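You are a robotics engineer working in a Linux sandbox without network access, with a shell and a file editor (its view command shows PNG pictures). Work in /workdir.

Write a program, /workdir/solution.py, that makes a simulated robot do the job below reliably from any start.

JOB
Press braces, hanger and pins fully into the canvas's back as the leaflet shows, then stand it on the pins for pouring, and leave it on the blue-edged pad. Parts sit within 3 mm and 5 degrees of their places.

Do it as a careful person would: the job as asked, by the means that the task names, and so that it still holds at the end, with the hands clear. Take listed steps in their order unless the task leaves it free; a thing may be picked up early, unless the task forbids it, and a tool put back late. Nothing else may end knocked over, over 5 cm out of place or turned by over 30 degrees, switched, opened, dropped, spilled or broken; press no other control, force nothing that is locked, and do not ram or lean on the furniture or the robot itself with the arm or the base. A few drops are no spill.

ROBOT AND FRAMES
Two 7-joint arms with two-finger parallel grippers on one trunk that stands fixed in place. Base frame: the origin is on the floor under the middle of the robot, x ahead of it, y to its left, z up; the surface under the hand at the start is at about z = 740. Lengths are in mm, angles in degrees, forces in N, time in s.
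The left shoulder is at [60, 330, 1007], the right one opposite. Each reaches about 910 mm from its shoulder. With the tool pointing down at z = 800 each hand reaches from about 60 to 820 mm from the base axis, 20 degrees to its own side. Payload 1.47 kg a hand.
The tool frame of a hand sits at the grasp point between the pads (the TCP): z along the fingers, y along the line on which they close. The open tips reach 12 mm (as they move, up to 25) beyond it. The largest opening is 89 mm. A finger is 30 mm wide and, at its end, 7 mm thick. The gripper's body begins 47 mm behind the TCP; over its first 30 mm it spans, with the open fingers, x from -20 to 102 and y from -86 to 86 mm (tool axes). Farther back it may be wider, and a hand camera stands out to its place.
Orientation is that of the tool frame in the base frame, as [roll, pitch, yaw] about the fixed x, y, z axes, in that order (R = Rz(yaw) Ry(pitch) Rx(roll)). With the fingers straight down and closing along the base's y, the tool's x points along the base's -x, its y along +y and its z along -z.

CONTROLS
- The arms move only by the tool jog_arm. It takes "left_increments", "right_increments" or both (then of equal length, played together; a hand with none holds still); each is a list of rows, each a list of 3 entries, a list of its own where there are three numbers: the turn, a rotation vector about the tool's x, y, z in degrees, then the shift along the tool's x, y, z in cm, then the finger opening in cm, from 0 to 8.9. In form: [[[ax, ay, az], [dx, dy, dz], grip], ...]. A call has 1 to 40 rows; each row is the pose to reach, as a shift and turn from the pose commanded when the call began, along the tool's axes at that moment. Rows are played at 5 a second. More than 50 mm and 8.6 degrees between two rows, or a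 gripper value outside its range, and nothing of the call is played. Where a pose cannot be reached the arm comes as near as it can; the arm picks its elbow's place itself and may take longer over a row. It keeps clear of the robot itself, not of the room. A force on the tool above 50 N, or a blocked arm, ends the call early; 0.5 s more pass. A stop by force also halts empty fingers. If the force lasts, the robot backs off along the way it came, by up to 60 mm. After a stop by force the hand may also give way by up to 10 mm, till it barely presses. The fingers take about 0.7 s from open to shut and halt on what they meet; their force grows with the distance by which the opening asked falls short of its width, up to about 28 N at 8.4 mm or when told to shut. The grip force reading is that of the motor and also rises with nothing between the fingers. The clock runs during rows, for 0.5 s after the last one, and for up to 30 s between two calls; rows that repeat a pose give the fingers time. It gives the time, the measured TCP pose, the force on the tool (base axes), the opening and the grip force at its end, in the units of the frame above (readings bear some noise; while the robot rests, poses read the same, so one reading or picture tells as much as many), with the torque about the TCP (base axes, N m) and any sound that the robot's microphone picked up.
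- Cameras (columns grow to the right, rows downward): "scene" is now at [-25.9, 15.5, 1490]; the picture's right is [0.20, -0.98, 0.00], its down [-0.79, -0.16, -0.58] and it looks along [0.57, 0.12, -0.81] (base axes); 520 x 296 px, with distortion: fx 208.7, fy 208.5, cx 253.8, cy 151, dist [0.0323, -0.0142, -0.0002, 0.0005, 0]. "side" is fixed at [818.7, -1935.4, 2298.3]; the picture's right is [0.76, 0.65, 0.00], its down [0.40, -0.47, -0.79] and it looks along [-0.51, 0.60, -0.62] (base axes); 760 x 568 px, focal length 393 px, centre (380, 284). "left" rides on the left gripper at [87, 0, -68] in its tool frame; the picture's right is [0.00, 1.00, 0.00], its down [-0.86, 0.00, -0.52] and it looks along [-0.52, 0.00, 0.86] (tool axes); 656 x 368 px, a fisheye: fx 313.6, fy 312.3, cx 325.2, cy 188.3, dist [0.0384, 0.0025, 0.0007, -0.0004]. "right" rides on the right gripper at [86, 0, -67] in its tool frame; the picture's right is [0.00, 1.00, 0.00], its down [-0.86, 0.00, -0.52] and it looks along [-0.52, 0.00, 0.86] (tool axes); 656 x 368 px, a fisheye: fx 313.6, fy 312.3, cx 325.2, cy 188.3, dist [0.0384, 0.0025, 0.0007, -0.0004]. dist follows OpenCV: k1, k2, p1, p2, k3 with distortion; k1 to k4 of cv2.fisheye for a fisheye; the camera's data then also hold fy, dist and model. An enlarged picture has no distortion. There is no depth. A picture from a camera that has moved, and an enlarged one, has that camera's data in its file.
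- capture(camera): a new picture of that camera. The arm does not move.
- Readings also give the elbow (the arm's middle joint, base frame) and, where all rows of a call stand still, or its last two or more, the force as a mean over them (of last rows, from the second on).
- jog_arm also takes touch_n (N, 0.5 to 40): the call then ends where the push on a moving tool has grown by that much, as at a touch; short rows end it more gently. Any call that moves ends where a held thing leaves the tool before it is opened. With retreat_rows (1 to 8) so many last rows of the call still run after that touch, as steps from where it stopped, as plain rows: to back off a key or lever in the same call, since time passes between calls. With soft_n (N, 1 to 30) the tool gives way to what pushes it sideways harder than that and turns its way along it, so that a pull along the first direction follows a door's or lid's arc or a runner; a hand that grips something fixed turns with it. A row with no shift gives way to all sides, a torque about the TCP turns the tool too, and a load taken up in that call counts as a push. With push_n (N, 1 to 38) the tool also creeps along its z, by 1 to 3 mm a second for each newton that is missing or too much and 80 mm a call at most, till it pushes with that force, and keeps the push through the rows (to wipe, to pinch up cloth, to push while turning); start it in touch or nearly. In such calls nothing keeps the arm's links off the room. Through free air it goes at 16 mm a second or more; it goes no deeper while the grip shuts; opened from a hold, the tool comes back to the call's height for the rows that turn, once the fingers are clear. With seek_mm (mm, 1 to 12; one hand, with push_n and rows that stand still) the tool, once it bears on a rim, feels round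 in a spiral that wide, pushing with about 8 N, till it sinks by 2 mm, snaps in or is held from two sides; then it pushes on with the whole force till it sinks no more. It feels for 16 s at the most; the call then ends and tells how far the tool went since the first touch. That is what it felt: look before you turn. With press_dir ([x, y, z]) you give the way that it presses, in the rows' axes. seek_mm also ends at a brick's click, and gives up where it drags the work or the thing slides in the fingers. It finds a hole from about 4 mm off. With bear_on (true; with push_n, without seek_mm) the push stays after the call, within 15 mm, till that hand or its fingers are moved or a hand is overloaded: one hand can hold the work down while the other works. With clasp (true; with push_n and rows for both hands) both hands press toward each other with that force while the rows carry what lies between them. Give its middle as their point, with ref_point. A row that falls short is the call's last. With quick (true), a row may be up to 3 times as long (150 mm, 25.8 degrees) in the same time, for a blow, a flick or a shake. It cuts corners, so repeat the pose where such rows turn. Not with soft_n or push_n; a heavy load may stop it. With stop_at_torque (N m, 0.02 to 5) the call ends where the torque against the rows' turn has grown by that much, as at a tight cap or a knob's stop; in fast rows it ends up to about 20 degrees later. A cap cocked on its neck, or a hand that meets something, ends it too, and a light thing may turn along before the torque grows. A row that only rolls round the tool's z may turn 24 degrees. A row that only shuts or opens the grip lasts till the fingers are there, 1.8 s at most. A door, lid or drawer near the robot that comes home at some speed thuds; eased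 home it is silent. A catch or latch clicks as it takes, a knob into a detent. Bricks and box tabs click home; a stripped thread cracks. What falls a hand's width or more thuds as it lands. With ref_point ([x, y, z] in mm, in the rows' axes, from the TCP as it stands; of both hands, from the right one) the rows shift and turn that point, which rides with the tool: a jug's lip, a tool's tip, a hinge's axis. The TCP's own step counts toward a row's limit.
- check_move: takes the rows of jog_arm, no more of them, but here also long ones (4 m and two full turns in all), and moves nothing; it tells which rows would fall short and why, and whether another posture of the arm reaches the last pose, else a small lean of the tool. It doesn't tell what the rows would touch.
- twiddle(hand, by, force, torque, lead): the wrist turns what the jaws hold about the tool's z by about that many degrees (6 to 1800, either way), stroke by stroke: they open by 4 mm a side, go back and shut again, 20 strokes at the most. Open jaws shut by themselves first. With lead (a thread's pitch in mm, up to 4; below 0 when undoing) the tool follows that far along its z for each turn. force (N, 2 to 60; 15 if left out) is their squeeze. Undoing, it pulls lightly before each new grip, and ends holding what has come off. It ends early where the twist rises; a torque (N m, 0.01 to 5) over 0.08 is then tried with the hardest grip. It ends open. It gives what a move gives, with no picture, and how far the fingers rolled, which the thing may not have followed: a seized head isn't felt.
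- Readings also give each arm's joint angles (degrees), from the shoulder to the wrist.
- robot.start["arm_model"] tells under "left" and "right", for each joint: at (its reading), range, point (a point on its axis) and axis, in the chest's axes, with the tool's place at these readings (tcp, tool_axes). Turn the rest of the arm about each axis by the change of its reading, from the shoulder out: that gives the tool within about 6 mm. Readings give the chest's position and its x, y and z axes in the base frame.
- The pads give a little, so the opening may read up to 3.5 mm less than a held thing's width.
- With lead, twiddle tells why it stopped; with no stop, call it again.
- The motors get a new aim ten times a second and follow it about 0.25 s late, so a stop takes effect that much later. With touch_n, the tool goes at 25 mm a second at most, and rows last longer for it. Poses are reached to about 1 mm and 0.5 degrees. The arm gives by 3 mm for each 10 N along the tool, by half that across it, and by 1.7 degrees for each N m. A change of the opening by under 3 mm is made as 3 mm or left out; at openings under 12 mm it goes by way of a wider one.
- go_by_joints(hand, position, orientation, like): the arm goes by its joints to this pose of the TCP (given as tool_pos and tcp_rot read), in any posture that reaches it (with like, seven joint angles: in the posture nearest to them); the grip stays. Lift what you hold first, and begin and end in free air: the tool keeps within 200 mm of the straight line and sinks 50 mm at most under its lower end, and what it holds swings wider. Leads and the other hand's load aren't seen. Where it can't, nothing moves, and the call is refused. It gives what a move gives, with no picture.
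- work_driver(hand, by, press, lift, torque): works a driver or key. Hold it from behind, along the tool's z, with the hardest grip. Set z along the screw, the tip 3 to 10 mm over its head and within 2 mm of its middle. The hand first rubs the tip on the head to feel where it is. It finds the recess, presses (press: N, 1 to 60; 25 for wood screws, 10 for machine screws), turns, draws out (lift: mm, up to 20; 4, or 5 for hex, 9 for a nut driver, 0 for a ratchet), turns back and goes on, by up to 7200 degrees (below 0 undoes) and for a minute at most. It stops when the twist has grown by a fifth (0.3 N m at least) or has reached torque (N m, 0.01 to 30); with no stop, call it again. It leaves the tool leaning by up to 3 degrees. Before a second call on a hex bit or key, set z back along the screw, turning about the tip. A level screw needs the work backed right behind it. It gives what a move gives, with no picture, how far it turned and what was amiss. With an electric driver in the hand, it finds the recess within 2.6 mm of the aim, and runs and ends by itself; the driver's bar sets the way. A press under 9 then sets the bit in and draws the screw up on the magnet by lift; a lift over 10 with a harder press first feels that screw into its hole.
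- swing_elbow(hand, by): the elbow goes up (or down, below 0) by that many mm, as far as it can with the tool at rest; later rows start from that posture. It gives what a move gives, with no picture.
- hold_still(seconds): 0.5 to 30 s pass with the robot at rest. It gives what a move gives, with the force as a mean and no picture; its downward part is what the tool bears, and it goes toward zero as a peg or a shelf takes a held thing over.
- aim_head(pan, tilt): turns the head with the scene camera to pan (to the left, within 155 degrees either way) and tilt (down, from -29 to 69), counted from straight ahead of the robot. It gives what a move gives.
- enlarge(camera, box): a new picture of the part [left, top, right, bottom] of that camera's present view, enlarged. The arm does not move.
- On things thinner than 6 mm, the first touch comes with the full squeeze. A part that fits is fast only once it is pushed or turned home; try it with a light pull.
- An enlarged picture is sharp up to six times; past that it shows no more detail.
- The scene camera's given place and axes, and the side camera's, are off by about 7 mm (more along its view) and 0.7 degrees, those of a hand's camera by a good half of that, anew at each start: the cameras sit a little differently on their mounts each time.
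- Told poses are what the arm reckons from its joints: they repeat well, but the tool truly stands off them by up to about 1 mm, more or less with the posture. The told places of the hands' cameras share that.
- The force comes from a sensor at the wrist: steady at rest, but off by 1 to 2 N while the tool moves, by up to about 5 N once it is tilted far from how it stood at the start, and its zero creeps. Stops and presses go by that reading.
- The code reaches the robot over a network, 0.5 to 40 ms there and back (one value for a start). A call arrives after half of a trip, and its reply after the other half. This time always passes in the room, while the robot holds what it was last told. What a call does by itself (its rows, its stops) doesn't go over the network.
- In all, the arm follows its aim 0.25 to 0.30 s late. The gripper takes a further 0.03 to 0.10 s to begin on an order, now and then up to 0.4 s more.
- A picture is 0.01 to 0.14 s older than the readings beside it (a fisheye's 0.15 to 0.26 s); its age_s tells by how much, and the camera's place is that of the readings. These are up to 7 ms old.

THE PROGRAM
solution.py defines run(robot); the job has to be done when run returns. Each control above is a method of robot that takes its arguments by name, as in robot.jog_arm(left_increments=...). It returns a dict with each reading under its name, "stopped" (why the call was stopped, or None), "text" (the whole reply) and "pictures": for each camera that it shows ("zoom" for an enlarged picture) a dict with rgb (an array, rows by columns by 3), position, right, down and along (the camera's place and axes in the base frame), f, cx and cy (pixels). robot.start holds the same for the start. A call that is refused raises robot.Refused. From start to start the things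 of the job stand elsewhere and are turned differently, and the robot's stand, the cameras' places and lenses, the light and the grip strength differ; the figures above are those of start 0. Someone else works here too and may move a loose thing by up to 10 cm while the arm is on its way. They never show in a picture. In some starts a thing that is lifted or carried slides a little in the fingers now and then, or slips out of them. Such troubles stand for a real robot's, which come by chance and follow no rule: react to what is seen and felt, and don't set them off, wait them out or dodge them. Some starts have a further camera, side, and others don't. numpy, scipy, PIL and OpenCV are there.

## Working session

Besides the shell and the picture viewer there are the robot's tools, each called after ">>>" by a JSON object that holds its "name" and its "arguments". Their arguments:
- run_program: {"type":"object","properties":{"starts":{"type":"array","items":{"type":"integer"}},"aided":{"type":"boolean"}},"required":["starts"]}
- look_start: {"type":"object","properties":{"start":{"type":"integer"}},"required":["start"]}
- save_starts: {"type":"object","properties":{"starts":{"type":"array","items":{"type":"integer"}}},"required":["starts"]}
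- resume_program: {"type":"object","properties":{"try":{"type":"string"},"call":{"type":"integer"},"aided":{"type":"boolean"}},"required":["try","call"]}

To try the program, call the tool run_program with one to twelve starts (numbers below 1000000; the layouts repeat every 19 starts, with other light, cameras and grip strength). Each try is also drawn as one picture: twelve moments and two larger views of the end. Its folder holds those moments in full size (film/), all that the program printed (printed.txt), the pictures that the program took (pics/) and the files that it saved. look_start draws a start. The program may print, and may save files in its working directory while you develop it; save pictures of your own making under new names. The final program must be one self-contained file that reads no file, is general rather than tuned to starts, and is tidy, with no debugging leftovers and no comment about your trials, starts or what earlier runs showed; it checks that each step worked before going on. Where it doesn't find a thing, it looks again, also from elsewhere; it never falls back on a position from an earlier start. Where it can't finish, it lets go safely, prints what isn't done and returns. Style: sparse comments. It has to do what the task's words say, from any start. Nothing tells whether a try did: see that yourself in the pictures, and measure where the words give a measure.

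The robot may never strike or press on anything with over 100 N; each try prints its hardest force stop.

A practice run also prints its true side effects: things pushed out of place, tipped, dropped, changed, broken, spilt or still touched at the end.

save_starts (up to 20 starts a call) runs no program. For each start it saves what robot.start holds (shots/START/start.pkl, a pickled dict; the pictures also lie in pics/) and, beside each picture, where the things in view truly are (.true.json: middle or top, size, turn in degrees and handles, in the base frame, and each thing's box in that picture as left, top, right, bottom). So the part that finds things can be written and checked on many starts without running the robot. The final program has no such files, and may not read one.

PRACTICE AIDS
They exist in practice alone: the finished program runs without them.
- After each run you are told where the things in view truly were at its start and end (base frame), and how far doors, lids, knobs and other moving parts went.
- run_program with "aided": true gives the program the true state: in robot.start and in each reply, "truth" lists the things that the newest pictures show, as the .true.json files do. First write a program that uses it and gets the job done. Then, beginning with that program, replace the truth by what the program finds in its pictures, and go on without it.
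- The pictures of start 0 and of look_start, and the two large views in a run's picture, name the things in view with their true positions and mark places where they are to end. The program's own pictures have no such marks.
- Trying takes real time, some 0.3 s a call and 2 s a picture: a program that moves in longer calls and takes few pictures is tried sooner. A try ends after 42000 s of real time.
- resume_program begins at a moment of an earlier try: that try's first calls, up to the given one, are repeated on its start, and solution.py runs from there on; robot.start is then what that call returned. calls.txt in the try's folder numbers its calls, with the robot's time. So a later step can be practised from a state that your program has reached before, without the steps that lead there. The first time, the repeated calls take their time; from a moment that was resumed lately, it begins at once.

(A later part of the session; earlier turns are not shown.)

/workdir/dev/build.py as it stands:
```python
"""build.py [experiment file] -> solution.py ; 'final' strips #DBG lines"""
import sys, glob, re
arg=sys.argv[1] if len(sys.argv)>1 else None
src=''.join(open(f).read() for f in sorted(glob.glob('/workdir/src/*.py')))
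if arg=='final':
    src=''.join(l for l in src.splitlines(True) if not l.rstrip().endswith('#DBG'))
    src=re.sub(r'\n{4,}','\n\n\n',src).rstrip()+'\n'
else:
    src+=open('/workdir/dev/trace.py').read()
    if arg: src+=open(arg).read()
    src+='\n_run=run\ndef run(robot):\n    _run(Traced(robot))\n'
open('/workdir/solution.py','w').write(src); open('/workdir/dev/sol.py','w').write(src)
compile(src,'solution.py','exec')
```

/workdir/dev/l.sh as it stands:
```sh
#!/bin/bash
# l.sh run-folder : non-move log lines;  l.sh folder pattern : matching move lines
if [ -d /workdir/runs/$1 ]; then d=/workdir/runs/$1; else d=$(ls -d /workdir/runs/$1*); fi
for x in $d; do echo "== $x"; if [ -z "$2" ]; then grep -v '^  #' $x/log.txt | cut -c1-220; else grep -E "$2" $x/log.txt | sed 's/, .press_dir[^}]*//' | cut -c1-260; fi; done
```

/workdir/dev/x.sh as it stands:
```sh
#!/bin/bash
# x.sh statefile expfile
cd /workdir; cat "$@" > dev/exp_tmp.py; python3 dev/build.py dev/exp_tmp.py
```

```bash
cd /workdir; cat src/f_bench.py src/g_canvas.py src/h_brace.py
```

```text
BARE, WHOLE = ('canvas',), ('canvas', 'fitted')


class Bench:
    """The hands, and what is known of the things on the table."""

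    def __init__(self, robot):
        self.robot, self.things = robot, {'mast': Box(Pose((-100, 0, 1150)), np.array([75, 75, 450]))}
        self.readings = dict(robot.start, snaps=0)
        self.left, self.right = (Hand(robot, side, self.things, self.readings) for side in ('left', 'right'))
        self.left.other, self.right.other = self.right, self.left
        self.pad = self.canvas = None
        self.fitted, self.pins, self.tried = {}, [], []

    @property
    def snaps(self):
        """How many snaps have been heard in the present step."""
        return self.readings['snaps']

    def boxes(self, but=()):
        return chosen(self.things, but)

    def forget(self, kind):
        for name in [name for name in self.things if name.startswith(kind)]:
            del self.things[name]

    def worn(self, grip):
        """The cost of a grip that is like one that was tried before."""
        return sum(2 * (length < 30) + 2 * (length < 8 and angle < 8) for length, angle in map(grip.apart, self.tried))

    def use(self, hand):
        """Takes the other hand out of the way."""
        hand.other.park()
        return hand

    def put_canvas(self, pose):
        self.canvas = pose
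        self.things['canvas cloth'] = Box(pose @ Pose(-Z * (THICK - 1)), np.append(CANVAS, 1))
        for k in range(4):
            a, b = np.roll(CANVAS, k)
            bar = flat(0, 0, 0, 90 * k) @ Pose((0, b - BAR / 2, -THICK / 2))
            self.things['canvas bar %d' % k] = Box(pose @ bar, np.array([a, BAR / 2, THICK / 2]))
        self.forget('fitted')
        for name, box in self.fitted.items():
            self.things['fitted ' + name] = Box(pose @ box.pose, box.half)

    def over_canvas(self, point, margin=0.0):
        return bool((np.abs(self.canvas.inv()(point)[:2]) < CANVAS + margin).all())

    def exposure(self, point):
        """The cost of holding a thing near the table's edge, which runs just in front of the pad."""
        return max(0, -PAD[0] + 65 - self.pad.inv()(point)[0]) / 25

    def hide_fitted(self, picture, kinds, margin):
        for name, box in self.fitted.items():
            if name.startswith(kinds):
                picture.hide((self.canvas @ box.pose)(corners(box.half + margin)))

    def scene_pictures(self):
        """Pictures from the head with the arms out of the way, first as it stands and then turned about."""
        self.left.park()
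        self.right.park()
        self.left.wait()
        for pan in (None, 0, 25, -25):
            if pan is not None:
                self.robot.aim_head(pan=pan, tilt=50)
                self.left.wait()
            yield Picture(self.robot.enlarge(camera='scene', box=[120, 45, 390, 199])['pictures']['zoom'])

    def spot_canvas(self, picture):
        score, pose = search([picture], Grid(flat(600, 50, BACK, 0), (420, 520), 4), FRAME, range(0, 180, 2))[0]
        return fit_outline([picture], pose, FRAME, (8, 4), step=8)[0] if score > 0.5 else None

    def survey(self):
        """Finds the pad, the canvas and the leaflet roughly, with the head's camera."""
        for picture in self.scene_pictures():
            self.pad, canvas = find_pad(picture), self.spot_canvas(picture)
            leaflet = self.pad and find_leaflet(picture, self.pad)
            if canvas and leaflet:
                self.put_leaflet(leaflet)
                return self.put_canvas(canvas)
        raise Trouble('the pad, the canvas and the leaflet were not all found')

    def see_pad(self):
        """Finds the pad and the leaflet finely, with a hand's camera."""
        hand = self.use(self.left)
        for distance in (460, 420, 500):
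            hand.visit(self.pad.p, distance, off=0)
            pad = find_pad(hand.look(self.pad(corners(np.append(PAD + 50, 0)))))
            sheet = self.things['leaflet'].pose
            hand.visit(sheet((40, -50, 0)), distance, slants=(40, 30, 50), off=0)
            leaflet = pad and find_leaflet(hand.look(sheet(corners(np.append(SHEET_HALF + 40, 0)))), pad)
            if leaflet:
                self.pad = pad
                return self.put_leaflet(leaflet)
        raise Trouble('the pad and the leaflet were not found')

    def put_leaflet(self, foot):
        self.things['leaflet'] = Box(foot @ SHEET @ Pose((0, SHEET_HALF[1], -20)), np.append(SHEET_HALF + 5, 25))

    def open_rings(self):
        return [ring for ring in RINGS if all(box_distance(box, ring) > 1 for box in self.fitted.values())]

    def hanger_side(self, picture, pose):
        """How well the picture shows the hanger, or its holes, where they are on a canvas at that pose."""
        if 'hanger' in self.fitted:
            return fit_outline([picture], pose @ HANGER_SEAT, rectangle(*HANGER[:2]), (3, 1.2), (2, 2, *FIXED[2:]), 1.5)[1]
        return len(find_rings(picture, pose, 7, HANGER_HOLES)) / 2

    def see_canvas(self, hand):
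        """Finds the canvas, which lies on its face, from above."""
        self.use(hand)
        if self.canvas.R[2, 2] < 0.9:
            self.put_canvas(flat(*self.canvas.p[:2], BACK, self.canvas.yaw))
        for attempt in range(4):
            hand.visit(self.canvas.p, 400 + 30 * (attempt % 2), off=2)
            hand.clear_view()
            picture = hand.look(self.canvas(corners(np.append(CANVAS, 0))), 25 + 40 * attempt)
            score, pose = search([picture], Grid(Pose(self.canvas.p), 360, 3), FRAME, range(0, 180, 2))[0]
            pose, _ = fit_outline([picture], pose, FRAME, (6, 3), step=6)
            ways = [pose, pose @ flat(0, 0, 0, 180)]
            sides = [self.hanger_side(picture, way) + 0.05 * way.R[:, 0] @ self.canvas.R[:, 0] for way in ways]
            dbg('canvas', score, pose, sides)  #DBG
            if score > 0.45 and back_up(picture, pose):
                pose, centred = ways[np.argmax(sides)], norm(pose.p - self.canvas.p) < 60
                sights = find_rings(picture, pose, 7, self.open_rings())
                self.put_canvas(fit_rings(sights, pose) if len(sights) > 2 else pose)
                dbg('   ->', self.canvas, true(self.robot, 'pouring canvas'))  #DBG
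                if centred and (np.ptp(sides) > 0.2 or attempt > 1):
                    return picture
            elif not hand.load:
                self.put_canvas(next(filter(None, map(self.spot_canvas, self.scene_pictures())), self.canvas))
        raise Trouble('the canvas was not found')

    def check_canvas(self, picture):
        """Corrects the canvas's place from a close picture; tells whether it was there."""
        self.hide_fitted(picture, ('pin', 'hanger'), 3)
        edges = FRAME + 3 * POCKETS + [edge for brace in (LONG, SHORT) if brace.name in self.fitted
                                       for edge in brace.seat(rectangle(*brace.half[:2]))]
        shifts = [(x, y, 0) for x in (0, -4, 4) for y in (0, -4, 4)]
        pose, share = refit([picture], self.canvas, edges, shifts, (3, 1.5, 1), (4, 4, 0.01, 0.01, 0.01, 1.5), 2.5)
        each_way = [fit_outline([picture], pose, [(a, b) for a, b in edges if abs(a[k] - b[k]) > 1], (1,), FIXED, 1.5)[1]
                    for k in (0, 1)]
        dbg('check canvas', pose, share, np.round(each_way, 2))  #DBG
        found = share > 0.4 and min(each_way) > 0.25
        if found:
            self.put_canvas(pose)
        return found

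    def check_holes(self, picture, holes):
        """Corrects the canvas's place so that these holes lie where a close picture shows them."""
        if not self.check_canvas(picture):
            return False
        found = [(hole, find_ring(picture, self.canvas(hole), 4)) for hole in holes]
        shifts = [picture.on_level(uv, BACK) - self.canvas(hole) for hole, uv in found if uv is not None]
        dbg('holes', shifts)  #DBG
        if shifts:
            self.put_canvas(self.canvas.moved(np.mean(shifts, 0)))
        return bool(shifts)

    def calibrate(self, hand):
        """Learns the camera's seat on the hand from the canvas's rings."""
        hand.correction = Pose()
        sights, canvas = find_rings(self.see_canvas(hand), self.canvas, 7, RINGS), self.canvas
        near = min(canvas(PIN_HOLES), key=lambda p: abs(norm(p - hand.shoulder) - 560))
        for target, distance, azimuth, slant, margin in (
                (canvas.p, 330, 80, 0, 220), (near, 170, 80, 0, 25), (near, 170, 0, 30, 25),
                (near, 170, -80, 0, 25), (canvas.p, 330, -80, 0, 220), (canvas.p, 330, 0, 30, 220)):
            options = list(product((1, 0.75, 0.5, 0.25), (0, 15, 30, -15, -30)))
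            hand.begin([[hand.viewpoint(target, distance, bearing(target - hand.shoulder) + a * azimuth, slant + s, 5)]
                        for a, s in options], [3 - 3 * a + abs(s) / 15 for a, s in options], fingers=True)
            sights += find_rings(hand.look(target, margin), canvas, 13, RINGS)
            hand.correction, canvas, agreeing = fit_camera(sights, canvas)
        dbg('calibration', len(sights), hand.correction, canvas, agreeing)  #DBG
        if agreeing < max(15, 0.8 * len(sights)):
            raise Trouble('the pictures of the %s camera do not agree' % hand.side)
        self.put_canvas(canvas)

    def scan(self, hand, area):
        """Pictures from above that show each place of an area of the table twice."""
        self.use(hand)
        a, b = area.half
        pictures = []
        for x, distance, half in ((-0.46 * a, 320, 0.63 * a), (0.46 * a, 320, 0.63 * a), (0, 430, a)):
            hand.visit(area.pose((x, 0, 0)), distance, off=2)
            hand.clear_view()
            pictures.append(hand.look(area.pose((x, 0, 0) + corners((half, b, 0)))))
            self.hide_fitted(pictures[-1], 'pin', 4)
        return pictures

    def areas(self, side):
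        """Where to look for things that belong to one side of the pad: there first, then everywhere else."""
        for y, b in ((340 * side, 200), (0, 250), (600 * side, 150), (-340 * side, 200)):
            middle = self.pad @ Pose((10, y, 0))
            if abs(middle.p[1]) < 800:
                yield self.left if middle.p[1] > 100 else self.right, Box(middle, (270, b))

    def see_brace(self, brace):
        """Finds a loose brace: the first plain sight of it, or else the best one of all."""
        self.things.pop(brace.name, None)
        fits = []
        for hand, area in self.areas(1):
            fits.append(find_brace(self.scan(hand, area), brace, area))
            if fits[-1][1] > 0.65:
                break
        pose, share = max(fits, key=lambda fit: fit[1])
        if share < 0.35:
            raise Trouble('the %s was not found' % brace.name)
        dbg('   ->', pose, true(self.robot, brace.name))  #DBG
        self.things[brace.name] = Box(pose @ Pose(-Z * brace.half[2]), brace.half)
        self.things.setdefault('rest of ' + brace.name, Box(flat(*pose.p[:2], TABLE + 9, pose.yaw), (112, 28, 9)))
        return pose

    def see_small_parts(self):
        """Looks over one area after another, notes the loose pins and their block, and yields the pictures."""
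        self.put_pins([])
        for k, (hand, area) in enumerate(self.areas(-1)):
            pictures = self.scan(hand, area)
            block = find_block(pictures, area) if k == 0 else None
            if block:
                self.things['block'] = Box(block @ Pose(-Z * BLOCK[2]), BLOCK)
            known = [box.pose.p for name, box in self.things.items() if name.startswith(('loose pin', 'fitted pin'))]
            self.put_pins(self.pins + [p for p in find_pins(pictures, area) if all(norm(pin_middle(p) - k) > 15 for k in known)])
            yield hand, area, pictures

    def put_pins(self, pins):
        self.pins = pins
        self.forget('loose pin')
        for k, pin in enumerate(pins):
            self.things['loose pin %d' % k] = Box(Pose(pin_middle(pin), pin.R), (9.5, 9.5, PIN_HEIGHT / 2))


def pinch(place, R, gap, depth):
    """The tool pose whose fingertips, at that gap, reach by depth past a place between them."""
    return Pose(place + R[:, 2] * (depth - tip(gap)), R)


def bar_grip(bar, offset, azimuth, lean=0.0):
    """A grip from above across one of the canvas's four bars, in the canvas's frame."""
    place = (offset, CANVAS[1 - bar % 2] - BAR / 2, 3.5 - THICK + 15 * np.sin(np.radians(abs(lean))))
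    return flat(0, 0, 0, 90 * bar) @ pinch(np.array(place), tool_axes(azimuth, lean), BAR, 0)


def take_bar(bench, hand, grip, put_back):
    """Grips the canvas, starting from above the grip."""
    hand.grip(BAR + 18)
    before = bench.canvas
    bench.tried.append(before @ grip)
    if not bench.check_canvas(hand.look(before(grip.p + 15 * grip.R[:, 2]), 130)) or bench.canvas.apart(before)[0] > 5:
        raise Trouble('the canvas is not where it was')
    pose = bench.canvas @ grip
    hand.go(pose.moved(20 * Z))
    if hand.feel(pose) > 3:
        raise Trouble('the fingers met something over the canvas')
    hand.take('canvas', BAR, put_back)


def clear_place(bench, yaw, cost):
    """The cheapest place on the pad for the canvas at that yaw that keeps well clear of other things."""
    rim = along_edges(rectangle(*CANVAS, -8), 15)[0]
    boxes = bench.boxes(but=WHOLE)
    nearest = np.abs(PIN_HOLES @ turn(Z, yaw)[0]).max() + 5 - PAD[0]

    def badness(pose):
        room = min(box_distance(box, pose(rim)).min() for box in boxes)
        return max(0, 40 - room) + 10 * max(0, 18 - room) + cost(pose)

    return min((bench.pad @ flat(x, y, THICK, yaw) for x in np.arange(nearest, 1, 10) for y in range(-100, 61, 10)), key=badness)


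def work_place(bench, yaw):
    def cost(pose):
        far = np.linalg.norm((pose(PIN_HOLES) - bench.right.shoulder)[:, :2], axis=1).max()
        return max(0, far - 800) / 4 + abs(pose.p[0] - 520) / 20 + abs(pose.p[1] - bench.pad.p[1]) / 20

    return clear_place(bench, yaw, cost)


def carry_canvas(bench, goal):
    """Lifts the canvas by a bar and lays it at the goal; tells whether a hand could do that in one go."""
    start, lift, boxes = bench.canvas, 50 * Z, bench.boxes(but=WHOLE)
    swing = min(bench.pad([(x, y, THICK) for x in (-70, -50, -85) for y in range(-40, 41, 10)]),
                key=lambda p: max(0, norm(CANVAS) + 15 - min(box_distance(b, p) for b in boxes)) + norm(p - goal.p) / 20) + lift
    twist = wrap(goal.yaw - start.yaw)
    paths = []
    for angle in [twist] + [twist - np.sign(twist) * 360] * (abs(twist) > 150):
        turning = [flat(*swing, start.yaw + a) for a in np.linspace(0, angle, 7)] if abs(angle) > 12 else []
        paths.append([start.moved(60 * Z), start, start.moved(lift), *turning, goal.moved(lift), goal])
    grips = [(bar_grip(bar, s * offset, azimuth, lean), bar % 2 + offset / 50 + abs(lean) / 8)
             for bar in range(4) for offset in ((46, 85), (34, 65))[bar % 2] for s in (1, -1)
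             for azimuth in (0, 180) for lean in (0, 15, -15)]
    options = [(path, grip, cost + bench.worn(start @ grip)) for path in paths for grip, cost in grips
               if finger_room([start @ grip], BAR + 18, bench.boxes(but=BARE))[0] > 2
               and finger_room([goal @ grip], BAR + 18, boxes)[0] > 2]
    for hand in (bench.left, bench.right):
        found = hand.plan([[pose @ grip for pose in path] for path, grip, _ in options], [o[2] for o in options],
                          BAR + 18, skip=WHOLE)
        if found:
            break
    else:
        return False
    path, grip, _ = options[found.number]
    bench.use(hand).travel(path[0] @ grip, found.posture)
    take_bar(bench, hand, grip, lambda: hand.feel(Pose(np.append(hand.pose.p[:2], (start @ grip).p[2]), hand.pose.R), 8))
    hand.go(*[pose @ grip for pose in path[2:-1]], (goal @ grip).moved(8 * Z), speed=100, spin=25)
    hand.feel(goal @ grip, 8)
    bench.put_canvas(goal)
    hand.grip(BAR + 18)
    hand.go(hand.pose.moved(60 * Z))
    return True


def lay_out_canvas(bench, yaw=90, leeway=15):
    """Brings the canvas to where both hands reach it, lying across in front of the robot."""
    goal = work_place(bench, yaw)
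    for _ in range(4):
        bench.see_canvas(bench.left)
        length, angle = bench.canvas.apart(goal)
        dbg('lay out', goal, length, angle)  #DBG
        if length < leeway and angle < leeway / 4:
            return
        stops = sorted((work_place(bench, yaw + a) for a in (90, -90)), key=lambda stop: bench.canvas.apart(stop)[1])
        if not any(carry_canvas(bench, stop) for stop in [goal] + stops):
            break
    raise Trouble('the canvas could not be laid out')


def brace_in_view(brace):
    """The edges of a brace's end, and of its sides near that end."""
    a, b, _ = brace.half - 0.15
    return [((a, -b, 0), (a, b, 0))] * 4 + [((a, y, 0), (a - 150, y, 0)) for y in (b, -b)]


def pick_brace(bench, brace):
    """Picks the brace up and brings it over its seat; tells the grip, its pose in the hand, and the seat."""
    hand, gap = bench.left, 2 * brace.half[1]
    lying = bench.see_brace(brace)
    ways, costs, choices = [], [], []
    for end, seat, lean, inset in product((0, 180), (brace.seat, brace.seat @ flat(0, 0, 0, 180)), (0, 12, 24), (70, 90)):
        grip = pinch(np.array([brace.half[0] - inset, 0, lean / 4 - 8]), tool_axes(0, lean), gap, 0)
        start, goal = lying @ flat(0, 0, 0, end), bench.canvas @ seat
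        high = max(start.p[2], BACK + 12) + 22
        near, over = flat(goal.p[0], start.p[1], high, start.yaw), flat(*goal.p[:2], high, goal.yaw)
        path = [start.moved(45 * Z), start, flat(*start.p[:2], high, start.yaw), near]
        crowding = cramped(bench, start @ grip, gap + 9, brace.name)
        if crowding < 20:
            ways.append([pose @ grip for pose in path + [near.toward(over, k / 5) for k in range(1, 6)] + [goal]])
            costs.append(lean / 6 + inset / 20 + crowding / 3 + bench.worn(start @ grip) / 2)
            choices.append((start, grip, seat))
    if not ways:
        drag_clear(bench, brace.name, lying([(x, 0, 0) for x in (0, 45, -45)]))
        raise Trouble('there was no room to grip the ' + brace.name)
    k = bench.use(hand).begin(ways, costs, gap=gap + 11)
    (start, grip, seat), way = choices[k], ways[k]
    bench.tried.append(start @ grip)
    hand.grip(gap + 11)
    picture = hand.look(start([(brace.half[0] + 15, 0, 0), (brace.half[0] - 130, 0, 0)]), 25)
    seen, share = fit_outline([picture], start, brace_in_view(brace), (4, 2, 1), (4, 3, 3, 0.01, 0.5, 1), 2)
    dbg('pick', start, seen, share)  #DBG
    if share < 0.6:
        raise Trouble('the %s is not where it was' % brace.name)
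    pinch_at(hand, seen @ grip, gap, brace.name)
    held = hand.pose.inv() @ seen
    del bench.things[brace.name]
    hand.go(*way[2:-1], speed=120, spin=30)
    return grip, held, seat


def aim_brace(bench, hand, brace, grip, held, seat):
    """Looks at the held brace and the pocket under its end together; tells its pose in the hand."""
    for _ in range(2):
        goal = bench.canvas @ seat
        hand.go(goal @ Pose((-12, 0, 45)) @ grip)
        picture = hand.look(goal([(brace.half[0] + 30, 0, 0), (0, 0, 0)]), 25)
        seen, share = refit([picture], hand.pose @ held, brace_in_view(brace), [(x, 0, 0) for x in (0, -6, 6)],
                            (3, 1.5, 0.8), (5, 1, 1, 0.01, 1, 0.5), 2)
        dbg('held', hand.pose.inv() @ seen, share)  #DBG
        if share < 0.6:
            raise Trouble('the %s has shifted in the fingers' % brace.name)
        held = hand.pose.inv() @ seen
        picture.hide(seen(corners(brace.half + (2, 2, 1)) - Z * brace.half[2]))
        if bench.check_canvas(picture):
            return held
        bench.see_canvas(hand)
    raise Trouble('the pockets for the %s were not found' % brace.name)


def lay_brace(bench, brace):
    hand = bench.left
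    grip, held, seat = pick_brace(bench, brace)

    def height():
        return (hand.pose @ held).p[2] - BACK

    for _ in range(5):
        held = aim_brace(bench, hand, brace, grip, held, seat)
        goal = bench.canvas @ seat @ held.inv()
        hand.go(goal.moved(15 * Z))
        hand.settle(goal.moved(15 * Z), 2)
        hand.feel(goal.moved(2 * Z), 4)
        dbg('lay', height(), hand.read('torque'))  #DBG
        if height() > 2.6:
            wiggle(hand, bench.canvas.p, 5, 2.2, 1.1)
            dbg('wiggled', height(), hand.read('torque'))  #DBG
        if height() < 4.5:
            hand.push(8, [hand.pose] * 5)
            hand.push(1, [hand.pose] * 4)
            hand.release(35)
            return bench.see_canvas(hand)
        hand.go(hand.pose.moved(20 * Z), speed=50)
    raise Trouble('the %s did not go into its pockets' % brace.name)


def fit_brace(bench, brace):
    reach = brace.half[0] - 25
    fit(bench, brace.name, lambda: lay_brace(bench, brace), brace.seat([(x, 0, 0) for x in (28 * (brace is LONG), reach, -reach)]),
        Box(brace.seat @ Pose(-Z * brace.half[2]), brace.half))
```

```bash
cd /workdir; for r in 25 28 30 31; do ls runs/043_start$r | tr '\n' ' '; echo; grep -E 'STATE|TROUBLE' runs/043_start$r/log.txt | cut -c1-160 | head -30; done
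```

```text
calls.txt film film.png log.txt pics printed.txt solution.py state117.py state128.py state151.py state197.py state43.py state53.py state9.py state94.py 
STATE 9 1 clock 11.90
STATE 43 2 clock 48.50
STATE 53 3 clock 58.30
STATE 94 4 clock 104.90
STATE 117 5 clock 132.50
STATE 128 6 clock 149.70
STATE 151 7 clock 183.20
STATE 197 8 clock 246.10
TROUBLE fitting the short brace the short brace slipped in the fingers call 216
TROUBLE fitting the short brace the short brace was not found call 281
TROUBLE fitting the short brace the short brace was not found call 348
TROUBLE fitting the short brace the short brace was not found call 415
TROUBLE fitting the short brace the short brace was not found call 482
TROUBLE fitting the short brace the short brace was not found call 549
TROUBLE fitting the short brace the short brace was not found call 616
TROUBLE fitting the short brace the short brace was not found call 684
calls.txt film film.png log.txt pics printed.txt solution.py state113.py state125.py state147.py state192.py state239.py state335.py state43.py state53.py state9.py state90.py 
STATE 9 1 clock 12.40
STATE 43 2 clock 54.10
STATE 53 3 clock 65.20
STATE 90 4 clock 111.50
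STATE 113 5 clock 139.70
STATE 125 6 clock 155.80
STATE 147 7 clock 187.30
STATE 192 8 clock 252.70
STATE 239 9 clock 318.90
STATE 335 10 clock 442.90
TROUBLE fitting the first pin the pin 2 did not snap home call 402
TROUBLE fitting the first pin no pin could be picked up call 575
TROUBLE fitting the first pin no pin could be picked up call 744
TROUBLE fitting the first pin no pin could be picked up call 914
TROUBLE fitting the first pin no pin could be picked up call 1084
TROUBLE fitting the first pin no pin could be picked up call 1257
TROUBLE fitting the first pin no pin could be picked up call 1429
TROUBLE fitting the first pin no pin could be picked up call 1601
calls.txt film film.png log.txt pics printed.txt solution.py state11.py state118.py state130.py state153.py state221.py state293.py state389.py state45.py state55.py state578.py state751.py state949.py state95.py 
STATE 11 1 clock 13.50
STATE 45 2 clock 55.80
STATE 55 3 clock 66.30
STATE 95 4 clock 112.90
STATE 118 5 clock 142.60
STATE 130 6 clock 158.10
STATE 153 7 clock 195.40
TROUBLE fitting the long brace the long brace slipped in the fingers call 169
STATE 221 8 clock 290.20
TROUBLE fitting the short brace the short brace slipped in the fingers call 239
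STATE 293 9 clock 395.50
STATE 389 10 clock 512.70
TROUBLE fitting the first pin the pin slipped in the fingers call 497
STATE 578 11 clock 822.80
TROUBLE fitting the second pin the pin slipped in the fingers call 623
STATE 751 12 clock 1041.30
STATE 949 13 clock 1270.20
TROUBLE fitting the fourth pin no loose pin was found call 1007
TROUBLE fitting the fourth pin no loose pin was found call 1071
TROUBLE fitting the fourth pin no loose pin was found call 1135
TROUBLE fitting the fourth pin no loose pin was found call 1199
TROUBLE fitting the fourth pin no loose pin was found call 1264
TROUBLE fitting the fourth pin no loose pin was found call 1330
TROUBLE fitting the fourth pin no loose pin was found call 1394
TROUBLE fitting the fourth pin no loose pin was found call 1458
calls.txt film film.png log.txt pics printed.txt solution.py state118.py state130.py state155.py state47.py state57.py state9.py state95.py 
STATE 9 1 clock 12.10
STATE 47 2 clock 60.30
STATE 57 3 clock 70.30
STATE 95 4 clock 115.50
STATE 118 5 clock 141.50
STATE 130 6 clock 157.60
STATE 155 7 clock 203.00
TROUBLE fitting the long brace the left hand cannot reach there call 159
TROUBLE fitting the long brace the left hand cannot reach there call 166
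TROUBLE fitting the long brace the left hand cannot reach there call 175
TROUBLE fitting the long brace the left hand cannot reach there call 184
TROUBLE fitting the long brace the left hand cannot reach there call 193
TROUBLE fitting the long brace the left hand cannot reach there call 202
TROUBLE fitting the long brace the left hand cannot reach there call 211
TROUBLE fitting the long brace the left hand cannot reach there call 220
```

```bash
cd /workdir; dev/x.sh runs/043_start30/state949.py; grep -n "RESUMED" solution.py | head
```

```text
2291:    first = restore(bench) if 'RESUMED' in globals() else 0  #DBG
2317:        s.n=globals().get('RESUMED',0)+3
2341:        f.write('RESUMED=%d\n'%b.robot.n); f.write('def restore(b):\n b.pad=%s\n b.things.update(%s)\n b.fitted.update(%s)\n b.put_canvas(%s)\n b.left.correction=%s\n b.right.correction=%s\n for h in (b.left,b.right): h.opening=0 if h.read("gripper_force")>5 else min(h.gap,OPEN)\n return %d\n'%(P(b.pad),B(b.things),B(b.fitted),P(b.canvas),P(b.left.correction),P(b.right.correction),getattr(b,'step',0)))
2343:RESUMED=949
```

>>> {"name": "resume_program", "arguments": {"try": "runs/043_start30", "call": 949, "aided": true}}

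```text
start 30: the program ran to its end; ended at 1491 s after 143 calls; force stops 1, the hardest at 50 N; side effects: none; picture: runs/044_start30/film.png
truly, at the start (base frame, mm): blue-edged pad top [505.0, 120.0, 740.0], turned -90.0 degrees; pouring canvas middle [539.0, 105.0, 749.0], turned 176.0 degrees; long brace middle [571.0, 474.0, 765.0], turned 3.0 degrees; short brace middle [574.0, 418.0, 765.0], turned -87.0 degrees; sawtooth hanger middle [338.0, -288.0, 746.0], turned 26.0 degrees; red push pin middle [402.0, -287.0, 750.0], turned -93.0 degrees; red push pin middle [517.0, -167.0, 770.0], turned 50.0 degrees; red push pin middle [544.0, -270.0, 750.0], turned -118.0 degrees; red push pin middle [523.0, -286.0, 750.0], turned -56.0 degrees; pin block middle [480.0, -195.0, 750.0], turned -90.0 degrees; brace rest middle [572.0, 446.0, 750.0], turned -87.0 degrees; leaflet middle [841.0, 105.0, 873.0], turned -89.0 degrees
truly, at the end (base frame, mm): blue-edged pad top [505.0, 120.0, 740.0], turned -90.0 degrees; pouring canvas middle [500.0, 89.0, 766.0], turned 91.0 degrees; long brace middle [500.0, 89.0, 762.0], turned -89.0 degrees; short brace middle [500.0, 89.0, 762.0], turned -89.0 degrees; sawtooth hanger middle [626.0, 92.0, 757.0], turned 91.0 degrees; red push pin middle [618.0, 251.0, 762.0], turned -131.0 degrees; red push pin middle [575.0, -255.0, 750.0], turned -23.0 degrees; red push pin middle [377.0, 247.0, 763.0], turned 177.0 degrees; red push pin middle [542.0, -133.0, 763.0], turned 103.0 degrees; brace rest middle [572.0, 446.0, 750.0], turned -87.0 degrees; pin block middle [480.0, -195.0, 750.0], turned -90.0 degrees
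The canvas stands on its pins on the pad.
```

```bash
cd /workdir; dev/l.sh 044_start30 | head -70; cat runs/044_start30/printed.txt | head; grep -v '^  #' runs/043_start30/log.txt | awk '/STATE 389/{f=1} f' | cut -c1-200 | head -90
```

```text
== /workdir/runs/044_start30
pin [ 576.93 -250.31  749.56] 61.61 86.17 0.61
pin [ 528.21 -275.4   749.48] -40.04 88.28 0.90
pin [ 576.89 -250.32  749.59] 61.58 86.36 0.60
pin [ 539.   -128.84  757.79] 121.58 125.26 0.70
pin [ 576.93 -250.32  749.53] 61.47 86.58 0.60
pin [ 576.18 -236.55  747.12] 134.20 91.61 0.06
pin [ 564.04 -256.71  744.4 ] 169.81 126.60 0.11
pin [ 574.12 -256.75  748.69] 72.58 96.60 0.06
pin [ 576.93 -250.31  749.56] 61.61 86.17 0.61
take pin [ 528.21 -275.4   749.48] [ 529.73 -276.14  751.14] (2.004080363497904, 2.2828193006767594) 0.98 width 22.40 <[ 539.7 -285.   768.5] [180.   23.3 -40. ]> 740.96
lifted 1.50
held pin <[-20.6  -0.   30.1] [180. -65.  -0.]> <[-20.6  -0.2  30.2] [179.9 -64.7  -0. ]> 0.99 22.40
held pin <[-20.6  -0.2  30.2] [179.9 -64.7  -0. ]> <[-20.7  -0.4  30. ] [-180.   -64.7   -0. ]> 0.98 22.40
check canvas <[504.2  77.4 758. ] [ 0. -0. 90.]> 0.97 [0.96 0.98]
holes [array([ 0.17,  0.01, -0.  ])]
lay 8.90 [-1.5  0.7  0. ] <[ 7.9  0.2 -4.1] [-0.   0.1 -0.3]>
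pushed 6.90 [-1.8 -0.2  6.5] <[ 6.1  0.4 -2.8] [ 0.1  0.7 -0.1]>
pushed 5.96 [-2.2 -0.2 11.4] <[ 4.8  0.3 -2.6] [-0.   1.5 -0.2]>
pushed 5.57 [0.4 2.1 3.5] <[ 4.4  0.  -3.2] [ 0.1  0.6 -0.1]>
held pin <[-20.7  -0.4  30. ] [-180.   -64.7   -0. ]> <[-20.7  -0.4  30. ] [-179.8  -64.8   -0. ]> 0.99 22.40
set [ 0.73  0.08 -5.57] 0.57
check canvas <[503.8  76.6 758. ] [ 0.   0.  90.1]> 0.68 [0.66 0.74]
press left 0 pin 3 [ 158.8  -120.6    31.75] 3.29
    12 [-1.2 -0.1 11.2] [-0.04  0.73  2.89] 0
    20 [-0.8  0.  18.5] [ 0.16  0.33 -1.91] 1
STATE 1023 14 clock 1352.00
canvas 0.74 <[502.7  76.9 758. ] [ 0. -0. 90.]> [np.float64(0.7782605701243895), np.float64(0.19749806312939394)]
back up 2.05
   -> <[502.7  76.9 758. ] [ 0. -0. 90.]> [{'centre': [504.0, 77.0, 749.0], 'yaw': 90.0, 'tilt': 0}]
lay out <[453.4 118.6 758. ] [ 0.   0.  89.9]> 64.55 0.08
check canvas <[503.2  76.6 758. ] [-0.  -0.  89.8]> 0.71 [0.69 0.76]
canvas 0.76 <[453.9 119.5 758. ] [-0.  -0.  89.6]> [np.float64(0.76701860741349), np.float64(0.1277795296173805)]
back up 1.98
   -> <[453.9 119.5 758. ] [-0.  -0.  89.6]> [{'centre': [455.0, 120.0, 749.0], 'yaw': 90.0, 'tilt': 0}]
lay out <[453.4 118.6 758. ] [ 0.   0.  89.9]> 1.05 0.31
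turning right 76 60 0 1.92 2.23
turning right 76 60 60 1.56 2.27
turning left 76 60 60 4.91 1.47
turning right 76 100 0 1.76 2.24
turning right 76 100 60 1.58 2.27
turning left 76 100 60 5.38 1.98
turning right 76 25 0 2.36 2.23
turning left 76 25 0 6.57 1.51
turning right 76 25 60 1.55 2.26
turning left 76 25 60 4.67 1.42
turning right 83 60 0 2.66 2.21
turning right 83 60 60 1.58 2.24
turning left 83 60 60 4.73 1.41
turning right 83 100 0 2.06 2.23
turning left 83 100 0 7.22 1.53
turning right 83 100 60 1.65 2.26
turning left 83 100 60 4.96 1.43
turning right 83 25 0 2.99 2.19
turning right 83 25 60 2.11 2.22
turning left 83 25 60 5.65 1.41
check canvas <[454.9 119.6 758. ] [-0.  -0.  89.5]> 0.67 [0.6  0.75]
landed [ 0.02 -0.26  0.03] [-0.6  0.2 -2.2] 17.90
standing <[493.3  84.4 795.5] [ 0.   0.  89.9]> 0.64
back up 1.17
STATE 1089 15 clock 1485.20
The canvas stands on its pins on the pad.
STATE 389 10 clock 512.70
pin [ 406.54 -285.55  749.68] 15.25 86.03 0.92
pin [ 516.92 -287.86  749.35] -164.80 85.59 0.76
pin [ 548.49 -273.2   749.67] -27.09 88.76 0.89
pin [ 516.84 -167.18  775.85] -5.05 0.26 0.71
hold block <[ 453.4 -191.6  788.2] [-150.4    5.  -116. ]> [-0.  15.  17.5] [ 28.03 -36.95]
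take pin [ 516.84 -167.18  775.85] [ 516.99 -167.31  777.  ] (1.184840472407558, 0.4009364808852447) 0.98 width 22.40 <[ 531.1 -179.1  791.3] [-179.6  -65.2  139.7]> 749.92
pull <[ 529.6 -179.9  797.4] [-179.5  -64.2  139.9]> [  1.6   2.9 -16.8] [ 1.2  0.1 29.3] 22.80
pull <[ 529.7 -179.2  798.8] [-179.7  -64.2  140.1]> [ -0.7  -1.1 -17.1] [ 0.8  0.4 29.1] 22.80
pull <[ 529.7 -178.7  799.6] [-179.6  -64.2  140.1]> [ -1.1  -1.8 -16.7] [ 0.7  0.6 29.1] 22.80
pull <[ 529.8 -178.7  800.8] [-179.6  -64.2  140.1]> [ -0.7  -2.2 -17. ] [ 0.5  0.7 29.3] 22.80
pull <[ 530.  -179.   801.9] [-179.6  -64.2  140.1]> [ -1.1  -2.2 -17. ] [ 0.6  0.6 29.3] 22.80
pull <[ 530.4 -178.6  803.3] [-179.6  -64.2  140.1]> [ -0.6  -2.2 -17. ] [ 0.4  0.8 29.1] 22.80
pull <[ 530.3 -178.6  804.4] [-179.6  -64.1  140.1]> [ -0.9  -2.2 -16.8] [ 0.4  0.6 29.2] 22.80
pull <[ 530.4 -178.7  806. ] [-179.7  -64.1  140.1]> [ -0.8  -1.6 -16.5] [ 0.5  0.6 29.2] 22.80
pull <[ 531.4 -179.9  889.5] [179.8 -64.6 140.4]> [ 0.2 -0.1  0.3] [ 0.8  0.2 27.9] 22.80
held pin <[-20.6  -0.   30.1] [180. -65.   0.]> <[-22.   -0.1  28.5] [179.2 -63.6   0.1]> 0.99 22.80
pin [ 406.45 -285.36  749.17] 15.47 86.10 0.93
pin [ 516.86 -287.63  749.17] -164.74 85.49 0.77
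pin [ 548.46 -273.04  749.35] -27.07 88.42 0.89
pin [ 615.9  -318.19  748.67] 139.64 84.18 0.91
take pin [ 615.9  -318.19  748.67] [ 615.28 -318.26  749.95] (1.7948723812248335, 1.8519513755129213) 0.97 width 22.40 <[ 605.5 -309.4  768.7] [-180.    19.2  139.6]> 739.72
lifted 1.50
held pin <[-20.6   0.   30.1] [180. -65.   0.]> <[-20.4  -0.1  30.8] [179.5 -64.4   0.1]> 0.99 22.40
TROUBLE fitting the first pin the pin slipped in the fingers call 497
canvas 0.75 <[503.2  78.5 758. ] [ 0.  -0.  89.7]> [np.float64(0.77640306973516), np.float64(0.16968955268485858)]
back up 2.03
   -> <[503.1  78.1 758. ] [ 0.  -0.  89.7]> [{'centre': [505.0, 78.0, 749.0], 'yaw': 90.0, 'tilt': 0}]
lay out <[503.4  78.5 758. ] [ 0.   0.  89.9]> 0.49 0.19
pin [ 406.39 -285.46  749.73] 14.69 87.44 0.91
pin [ 515.85 -291.68  749.67] -164.92 85.69 0.84
pin [ 545.25 -269.29  749.73] -43.25 88.43 0.83
pin [ 580.67 -381.48  747.29] -26.19 94.57 0.43
pin [ 580.41 -380.41  750.14] 163.57 87.16 0.94
take pin [ 580.41 -380.41  750.14] [ 578.82 -380.38  751.55] (1.8497217441507554, 2.2809427031034173) 0.95 width 22.40 <[ 566.4 -376.3  769.4] [-180.    22.2  163.6]> 741.08
lifted 1.60
held pin <[-20.6   0.   30.1] [180. -65.   0.]> <[-20.5  -0.   30.5] [179.5 -65.6   0. ]> 0.99 22.40
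held pin <[-20.5  -0.   30.5] [179.5 -65.6   0. ]> <[-20.3  -0.1  31. ] [179.1 -66.5   0.3]> 0.98 22.40
check canvas <[504.5  78.  758. ] [-0.   0.  89.9]> 0.73 [0.74 0.79]
holes [array([-0.46, -0.23,  0.01])]
lay 7.40 [-0.3  0.1  0.7] <[ 6.5  0.3 -3.5] [ 0.1  0.1 -0.1]>
pushed 6.21 [-0.4 -0.8  7.4] <[ 5.3  0.2 -2.9] [0.1 0.7 0. ]>
pushed 4.12 [-1.6 -0.8 11.7] <[ 3.1  0.5 -2.4] [ 0.2  1.  -0.1]>
held pin <[-20.3  -0.1  31. ] [179.1 -66.5   0.3]> <[-20.1  -0.1  31.9] [179.5 -65.2  -0. ]> 0.98 22.40
set [-0.33 -0.87 -4.  ] 1.80
check canvas <[504.2  78.1 758. ] [-0.   0.  89.6]> 0.60 [0.57 0.65]
press right 0 pin 2 [-158.8  -120.6    31.75] 6.47
    12 [-1.1  1.4 11.1] [0.64 2.21 5.87] 0
    20 [-0.4  1.7 19.1] [0.84 2.61 4.77] 0
    26 [-1.   0.4 25.1] [0.84 3.01 0.17] 1
STATE 578 11 clock 822.80
pin [ 406.56 -285.34  750.04] 14.82 87.69 0.92
pin [ 515.97 -291.49  750.01] -164.96 84.94 0.87
pin [ 545.44 -269.1   749.87] -43.60 88.35 0.81
take pin [ 515.97 -291.49  750.01] [ 510.76 -293.42  754.83] (7.52551962687829, 1.3148507601448323) 0.49 width 22.40 <[ 502.6 -295.1  769.9] [-180.    19.9 -165. ]> 744.65
lifted 1.20
held pin <[-20.6   0.   30.1] [180. -65.   0.]> <[-19.8  -0.2  33.2] [-178.5  -62.7    0.4]> 0.85 22.40
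   REFUSED go_by_joints it found no way there; nothing moved {'position': [699.0, -11.0, 1128.0], 'like': [35.0, 20.0, -21.0, 90.0, -100.0, -12.0, -50.0], 'orientation': [131.0, 57.0, 152.0]}
   REFUSED go_by_joints it found no way there; nothing moved {'position': [699.0, -11.0, 1128.0], 'like': [35.0, 20.0, -21.0, 90.0, -100.0, -12.0, -50.0], 'orientation': [131.0, 57.0, 152.0]}
   REFUSED go_by_joints it found no way there; nothing moved {'position': [732.0, 12.0, 1010.0], 'like': [19.0, 33.0, 13.0, 80.0, -35.0, 34.0, -76.0], 'orientation': [144.0, 17.0, 122.0]}
   REFUSED go_by_joints it found no way there; nothing moved {'position': [753.0, 7.0, 1112.0], 'like': [29.0, 27.0, -6.0, 84.0, -68.0, 10.0, -62.0], 'orientation': [123.0, 42.0, 125.0]}
TROUBLE fitting the second pin the pin slipped in the fingers call 623
canvas 0.75 <[503.1  78.1 758. ] [ 0.  -0.  89.6]> [np.float64(0.7770369434044405), np.float64(0.13718368529489014)]
back up 2.02
   -> <[503.   77.7 758. ] [ 0.  -0.  89.6]> [{'centre': [504.0, 78.0, 749.0], 'yaw': 90.0, 'tilt': 0}]
lay out <[503.4  78.5 758. ] [ 0.   0.  89.9]> 0.83 0.26
pin [ 406.53 -285.46  749.6 ] 15.34 86.14 0.92
pin [ 545.52 -269.32  749.39] -43.69 89.88 0.82
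pin [336.27 386.45 745.99] -152.41 122.27 0.08
pin [337.05 383.57 748.11] -135.58 114.42 0.07
pin [336.27 386.45 745.99] -152.41 122.27 0.08
pin [337.05 383.57 748.11] -135.58 114.42 0.07
take pin [ 406.53 -285.46  749.6 ] [ 407.95 -284.62  750.95] (2.119977526554899, 0.25886847774397237) 0.92 width 22.40 <[ 420.3 -281.7  769.2] [180.   21.1  15.3]> 740.76
lifted 1.40
held pin <[-20.6   0.   30.1] [180. -65.  -0.]> <[-20.5  -0.2  30.5] [179.8 -65.2   0. ]> 1.00 22.40
held pin <[-20.5  -0.2  30.5] [179.8 -65.2   0. ]> <[-20.3  -0.4  30.9] [179.9 -64.7  -0. ]> 0.99 22.40
check canvas <[503.8  78.4 758. ] [ 0.  -0.  89.6]> 0.97 [0.96 0.97]
holes [array([-0.08,  0.04,  0.  ])]
lay 8.73 [-0.6  0.3  0.3] <[ 8.1 -0.4 -3.4] [ 0.  -0.1  0.1]>
pushed 8.37 [-1.2 -0.7  7.5] <[ 7.6 -0.2 -3.3] [ 0.1  0.3 -0.1]>
pushed 5.97 [-0.4  0.3 11. ] <[ 5.1 -0.7 -2.6] [-0.2  0.6 -0.3]>
held pin <[-20.3  -0.4  30.9] [179.9 -64.7  -0. ]> <[-20.5  -0.2  30.9] [179.7 -65.2  -0.1]> 0.98 22.40
set [ 0.63 -0.75 -5.77] 0.44
check canvas <[503.5  76.7 758. ] [ 0.  -0.  89.9]> 0.77 [0.75 0.77]
press left 0 pin 0 [158.8  120.6   31.75] 4.97
    12 [-1.2  0.2 12.1] [ 0.86 -0.71  4.57] 0
    20 [-0.6 -0.5 19.8] [ 1.66 -0.91  3.47] 0
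    26 [ 2.3 -1.1 17.6] [ 1.86 -1.41  0.57] 1
STATE 751 12 clock 1041.30
pin [ 545.43 -269.17  749.84] -43.91 88.83 0.83
```

View /workdir/runs/044_start30/film.png

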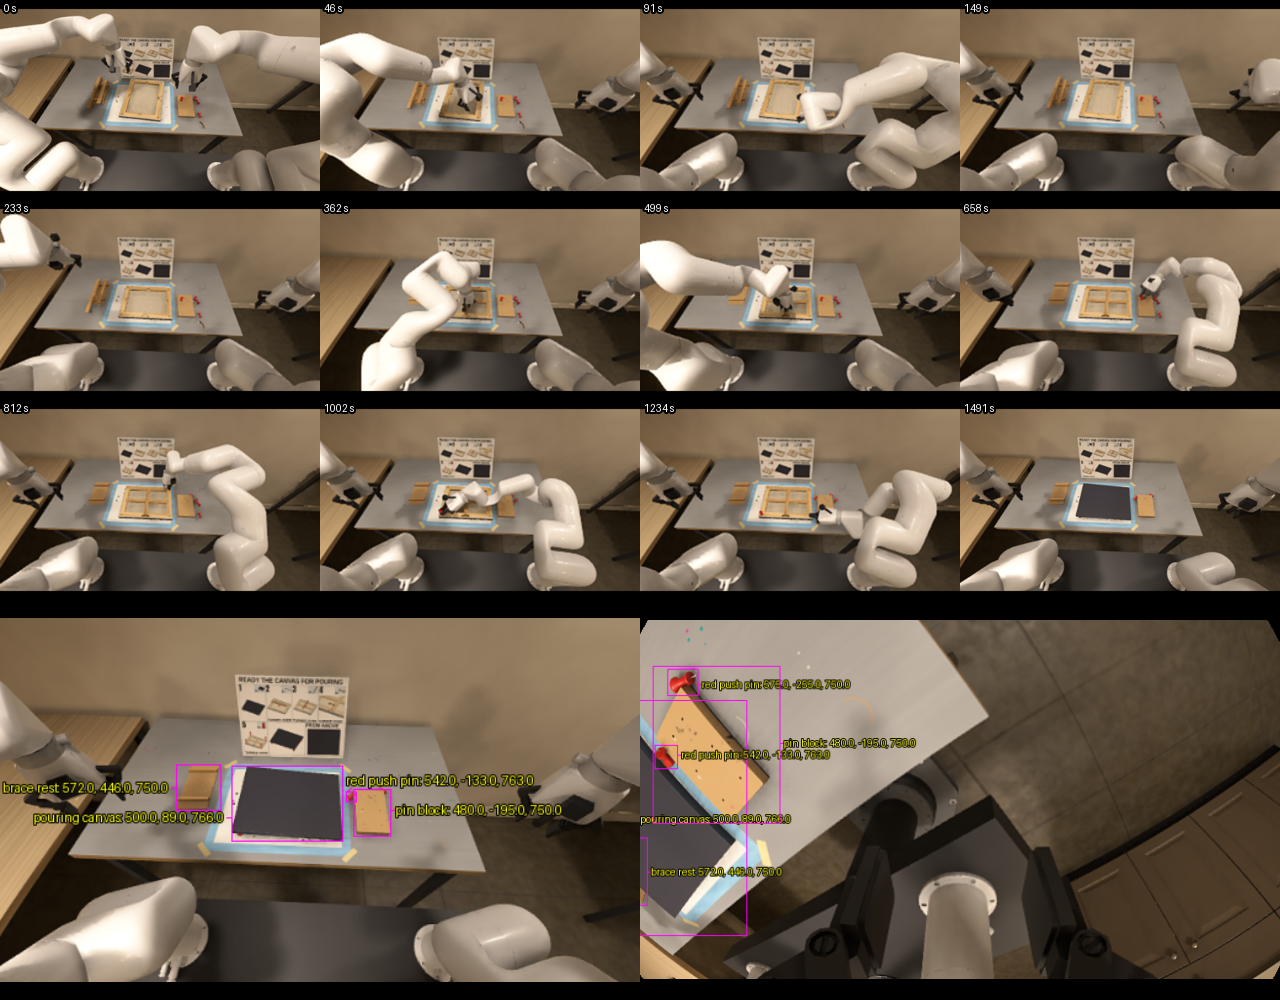

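```bash
cd /workdir; head -3 runs/044_start30/calls.txt | cut -c1-200; echo; for r in 043_start30 044_start30; do echo == $r; grep -nE 'left the tool|snap|thud' runs/$r/calls.txt | cut -c1-200 | head -24; awk 'NR==170||NR==390||NR==498||NR==580||NR==752||NR==950' runs/$r/calls.txt | cut -c1-160; done; ls runs/044_start30 runs/044_start30/film
```

```text
1 1.6 s go_by_joints
2 3.0 s go_by_joints
3 4.6 s go_by_joints

== 043_start30
170 220.6 s jog_arm
390 513.8 s jog_arm
498 717.0 s jog_arm
580 825.6 s go_by_joints
752 1042.2 s jog_arm
950 1271.1 s jog_arm
== 044_start30
170 220.6 s jog_arm
390 514.5 s jog_arm
498 712.3 s jog_arm
580 819.9 s go_by_joints
752 1032.7 s jog_arm
950 1261.4 s hold_still
runs/044_start30:
calls.txt
film
film.png
log.txt
pics
printed.txt
solution.py
state1023.py
state1089.py

runs/044_start30/film:
00_0s.png
01_46s.png
02_91s.png
03_149s.png
04_233s.png
05_362s.png
06_499s.png
07_658s.png
08_812s.png
09_1002s.png
10_1234s.png
11_1491s.png
```

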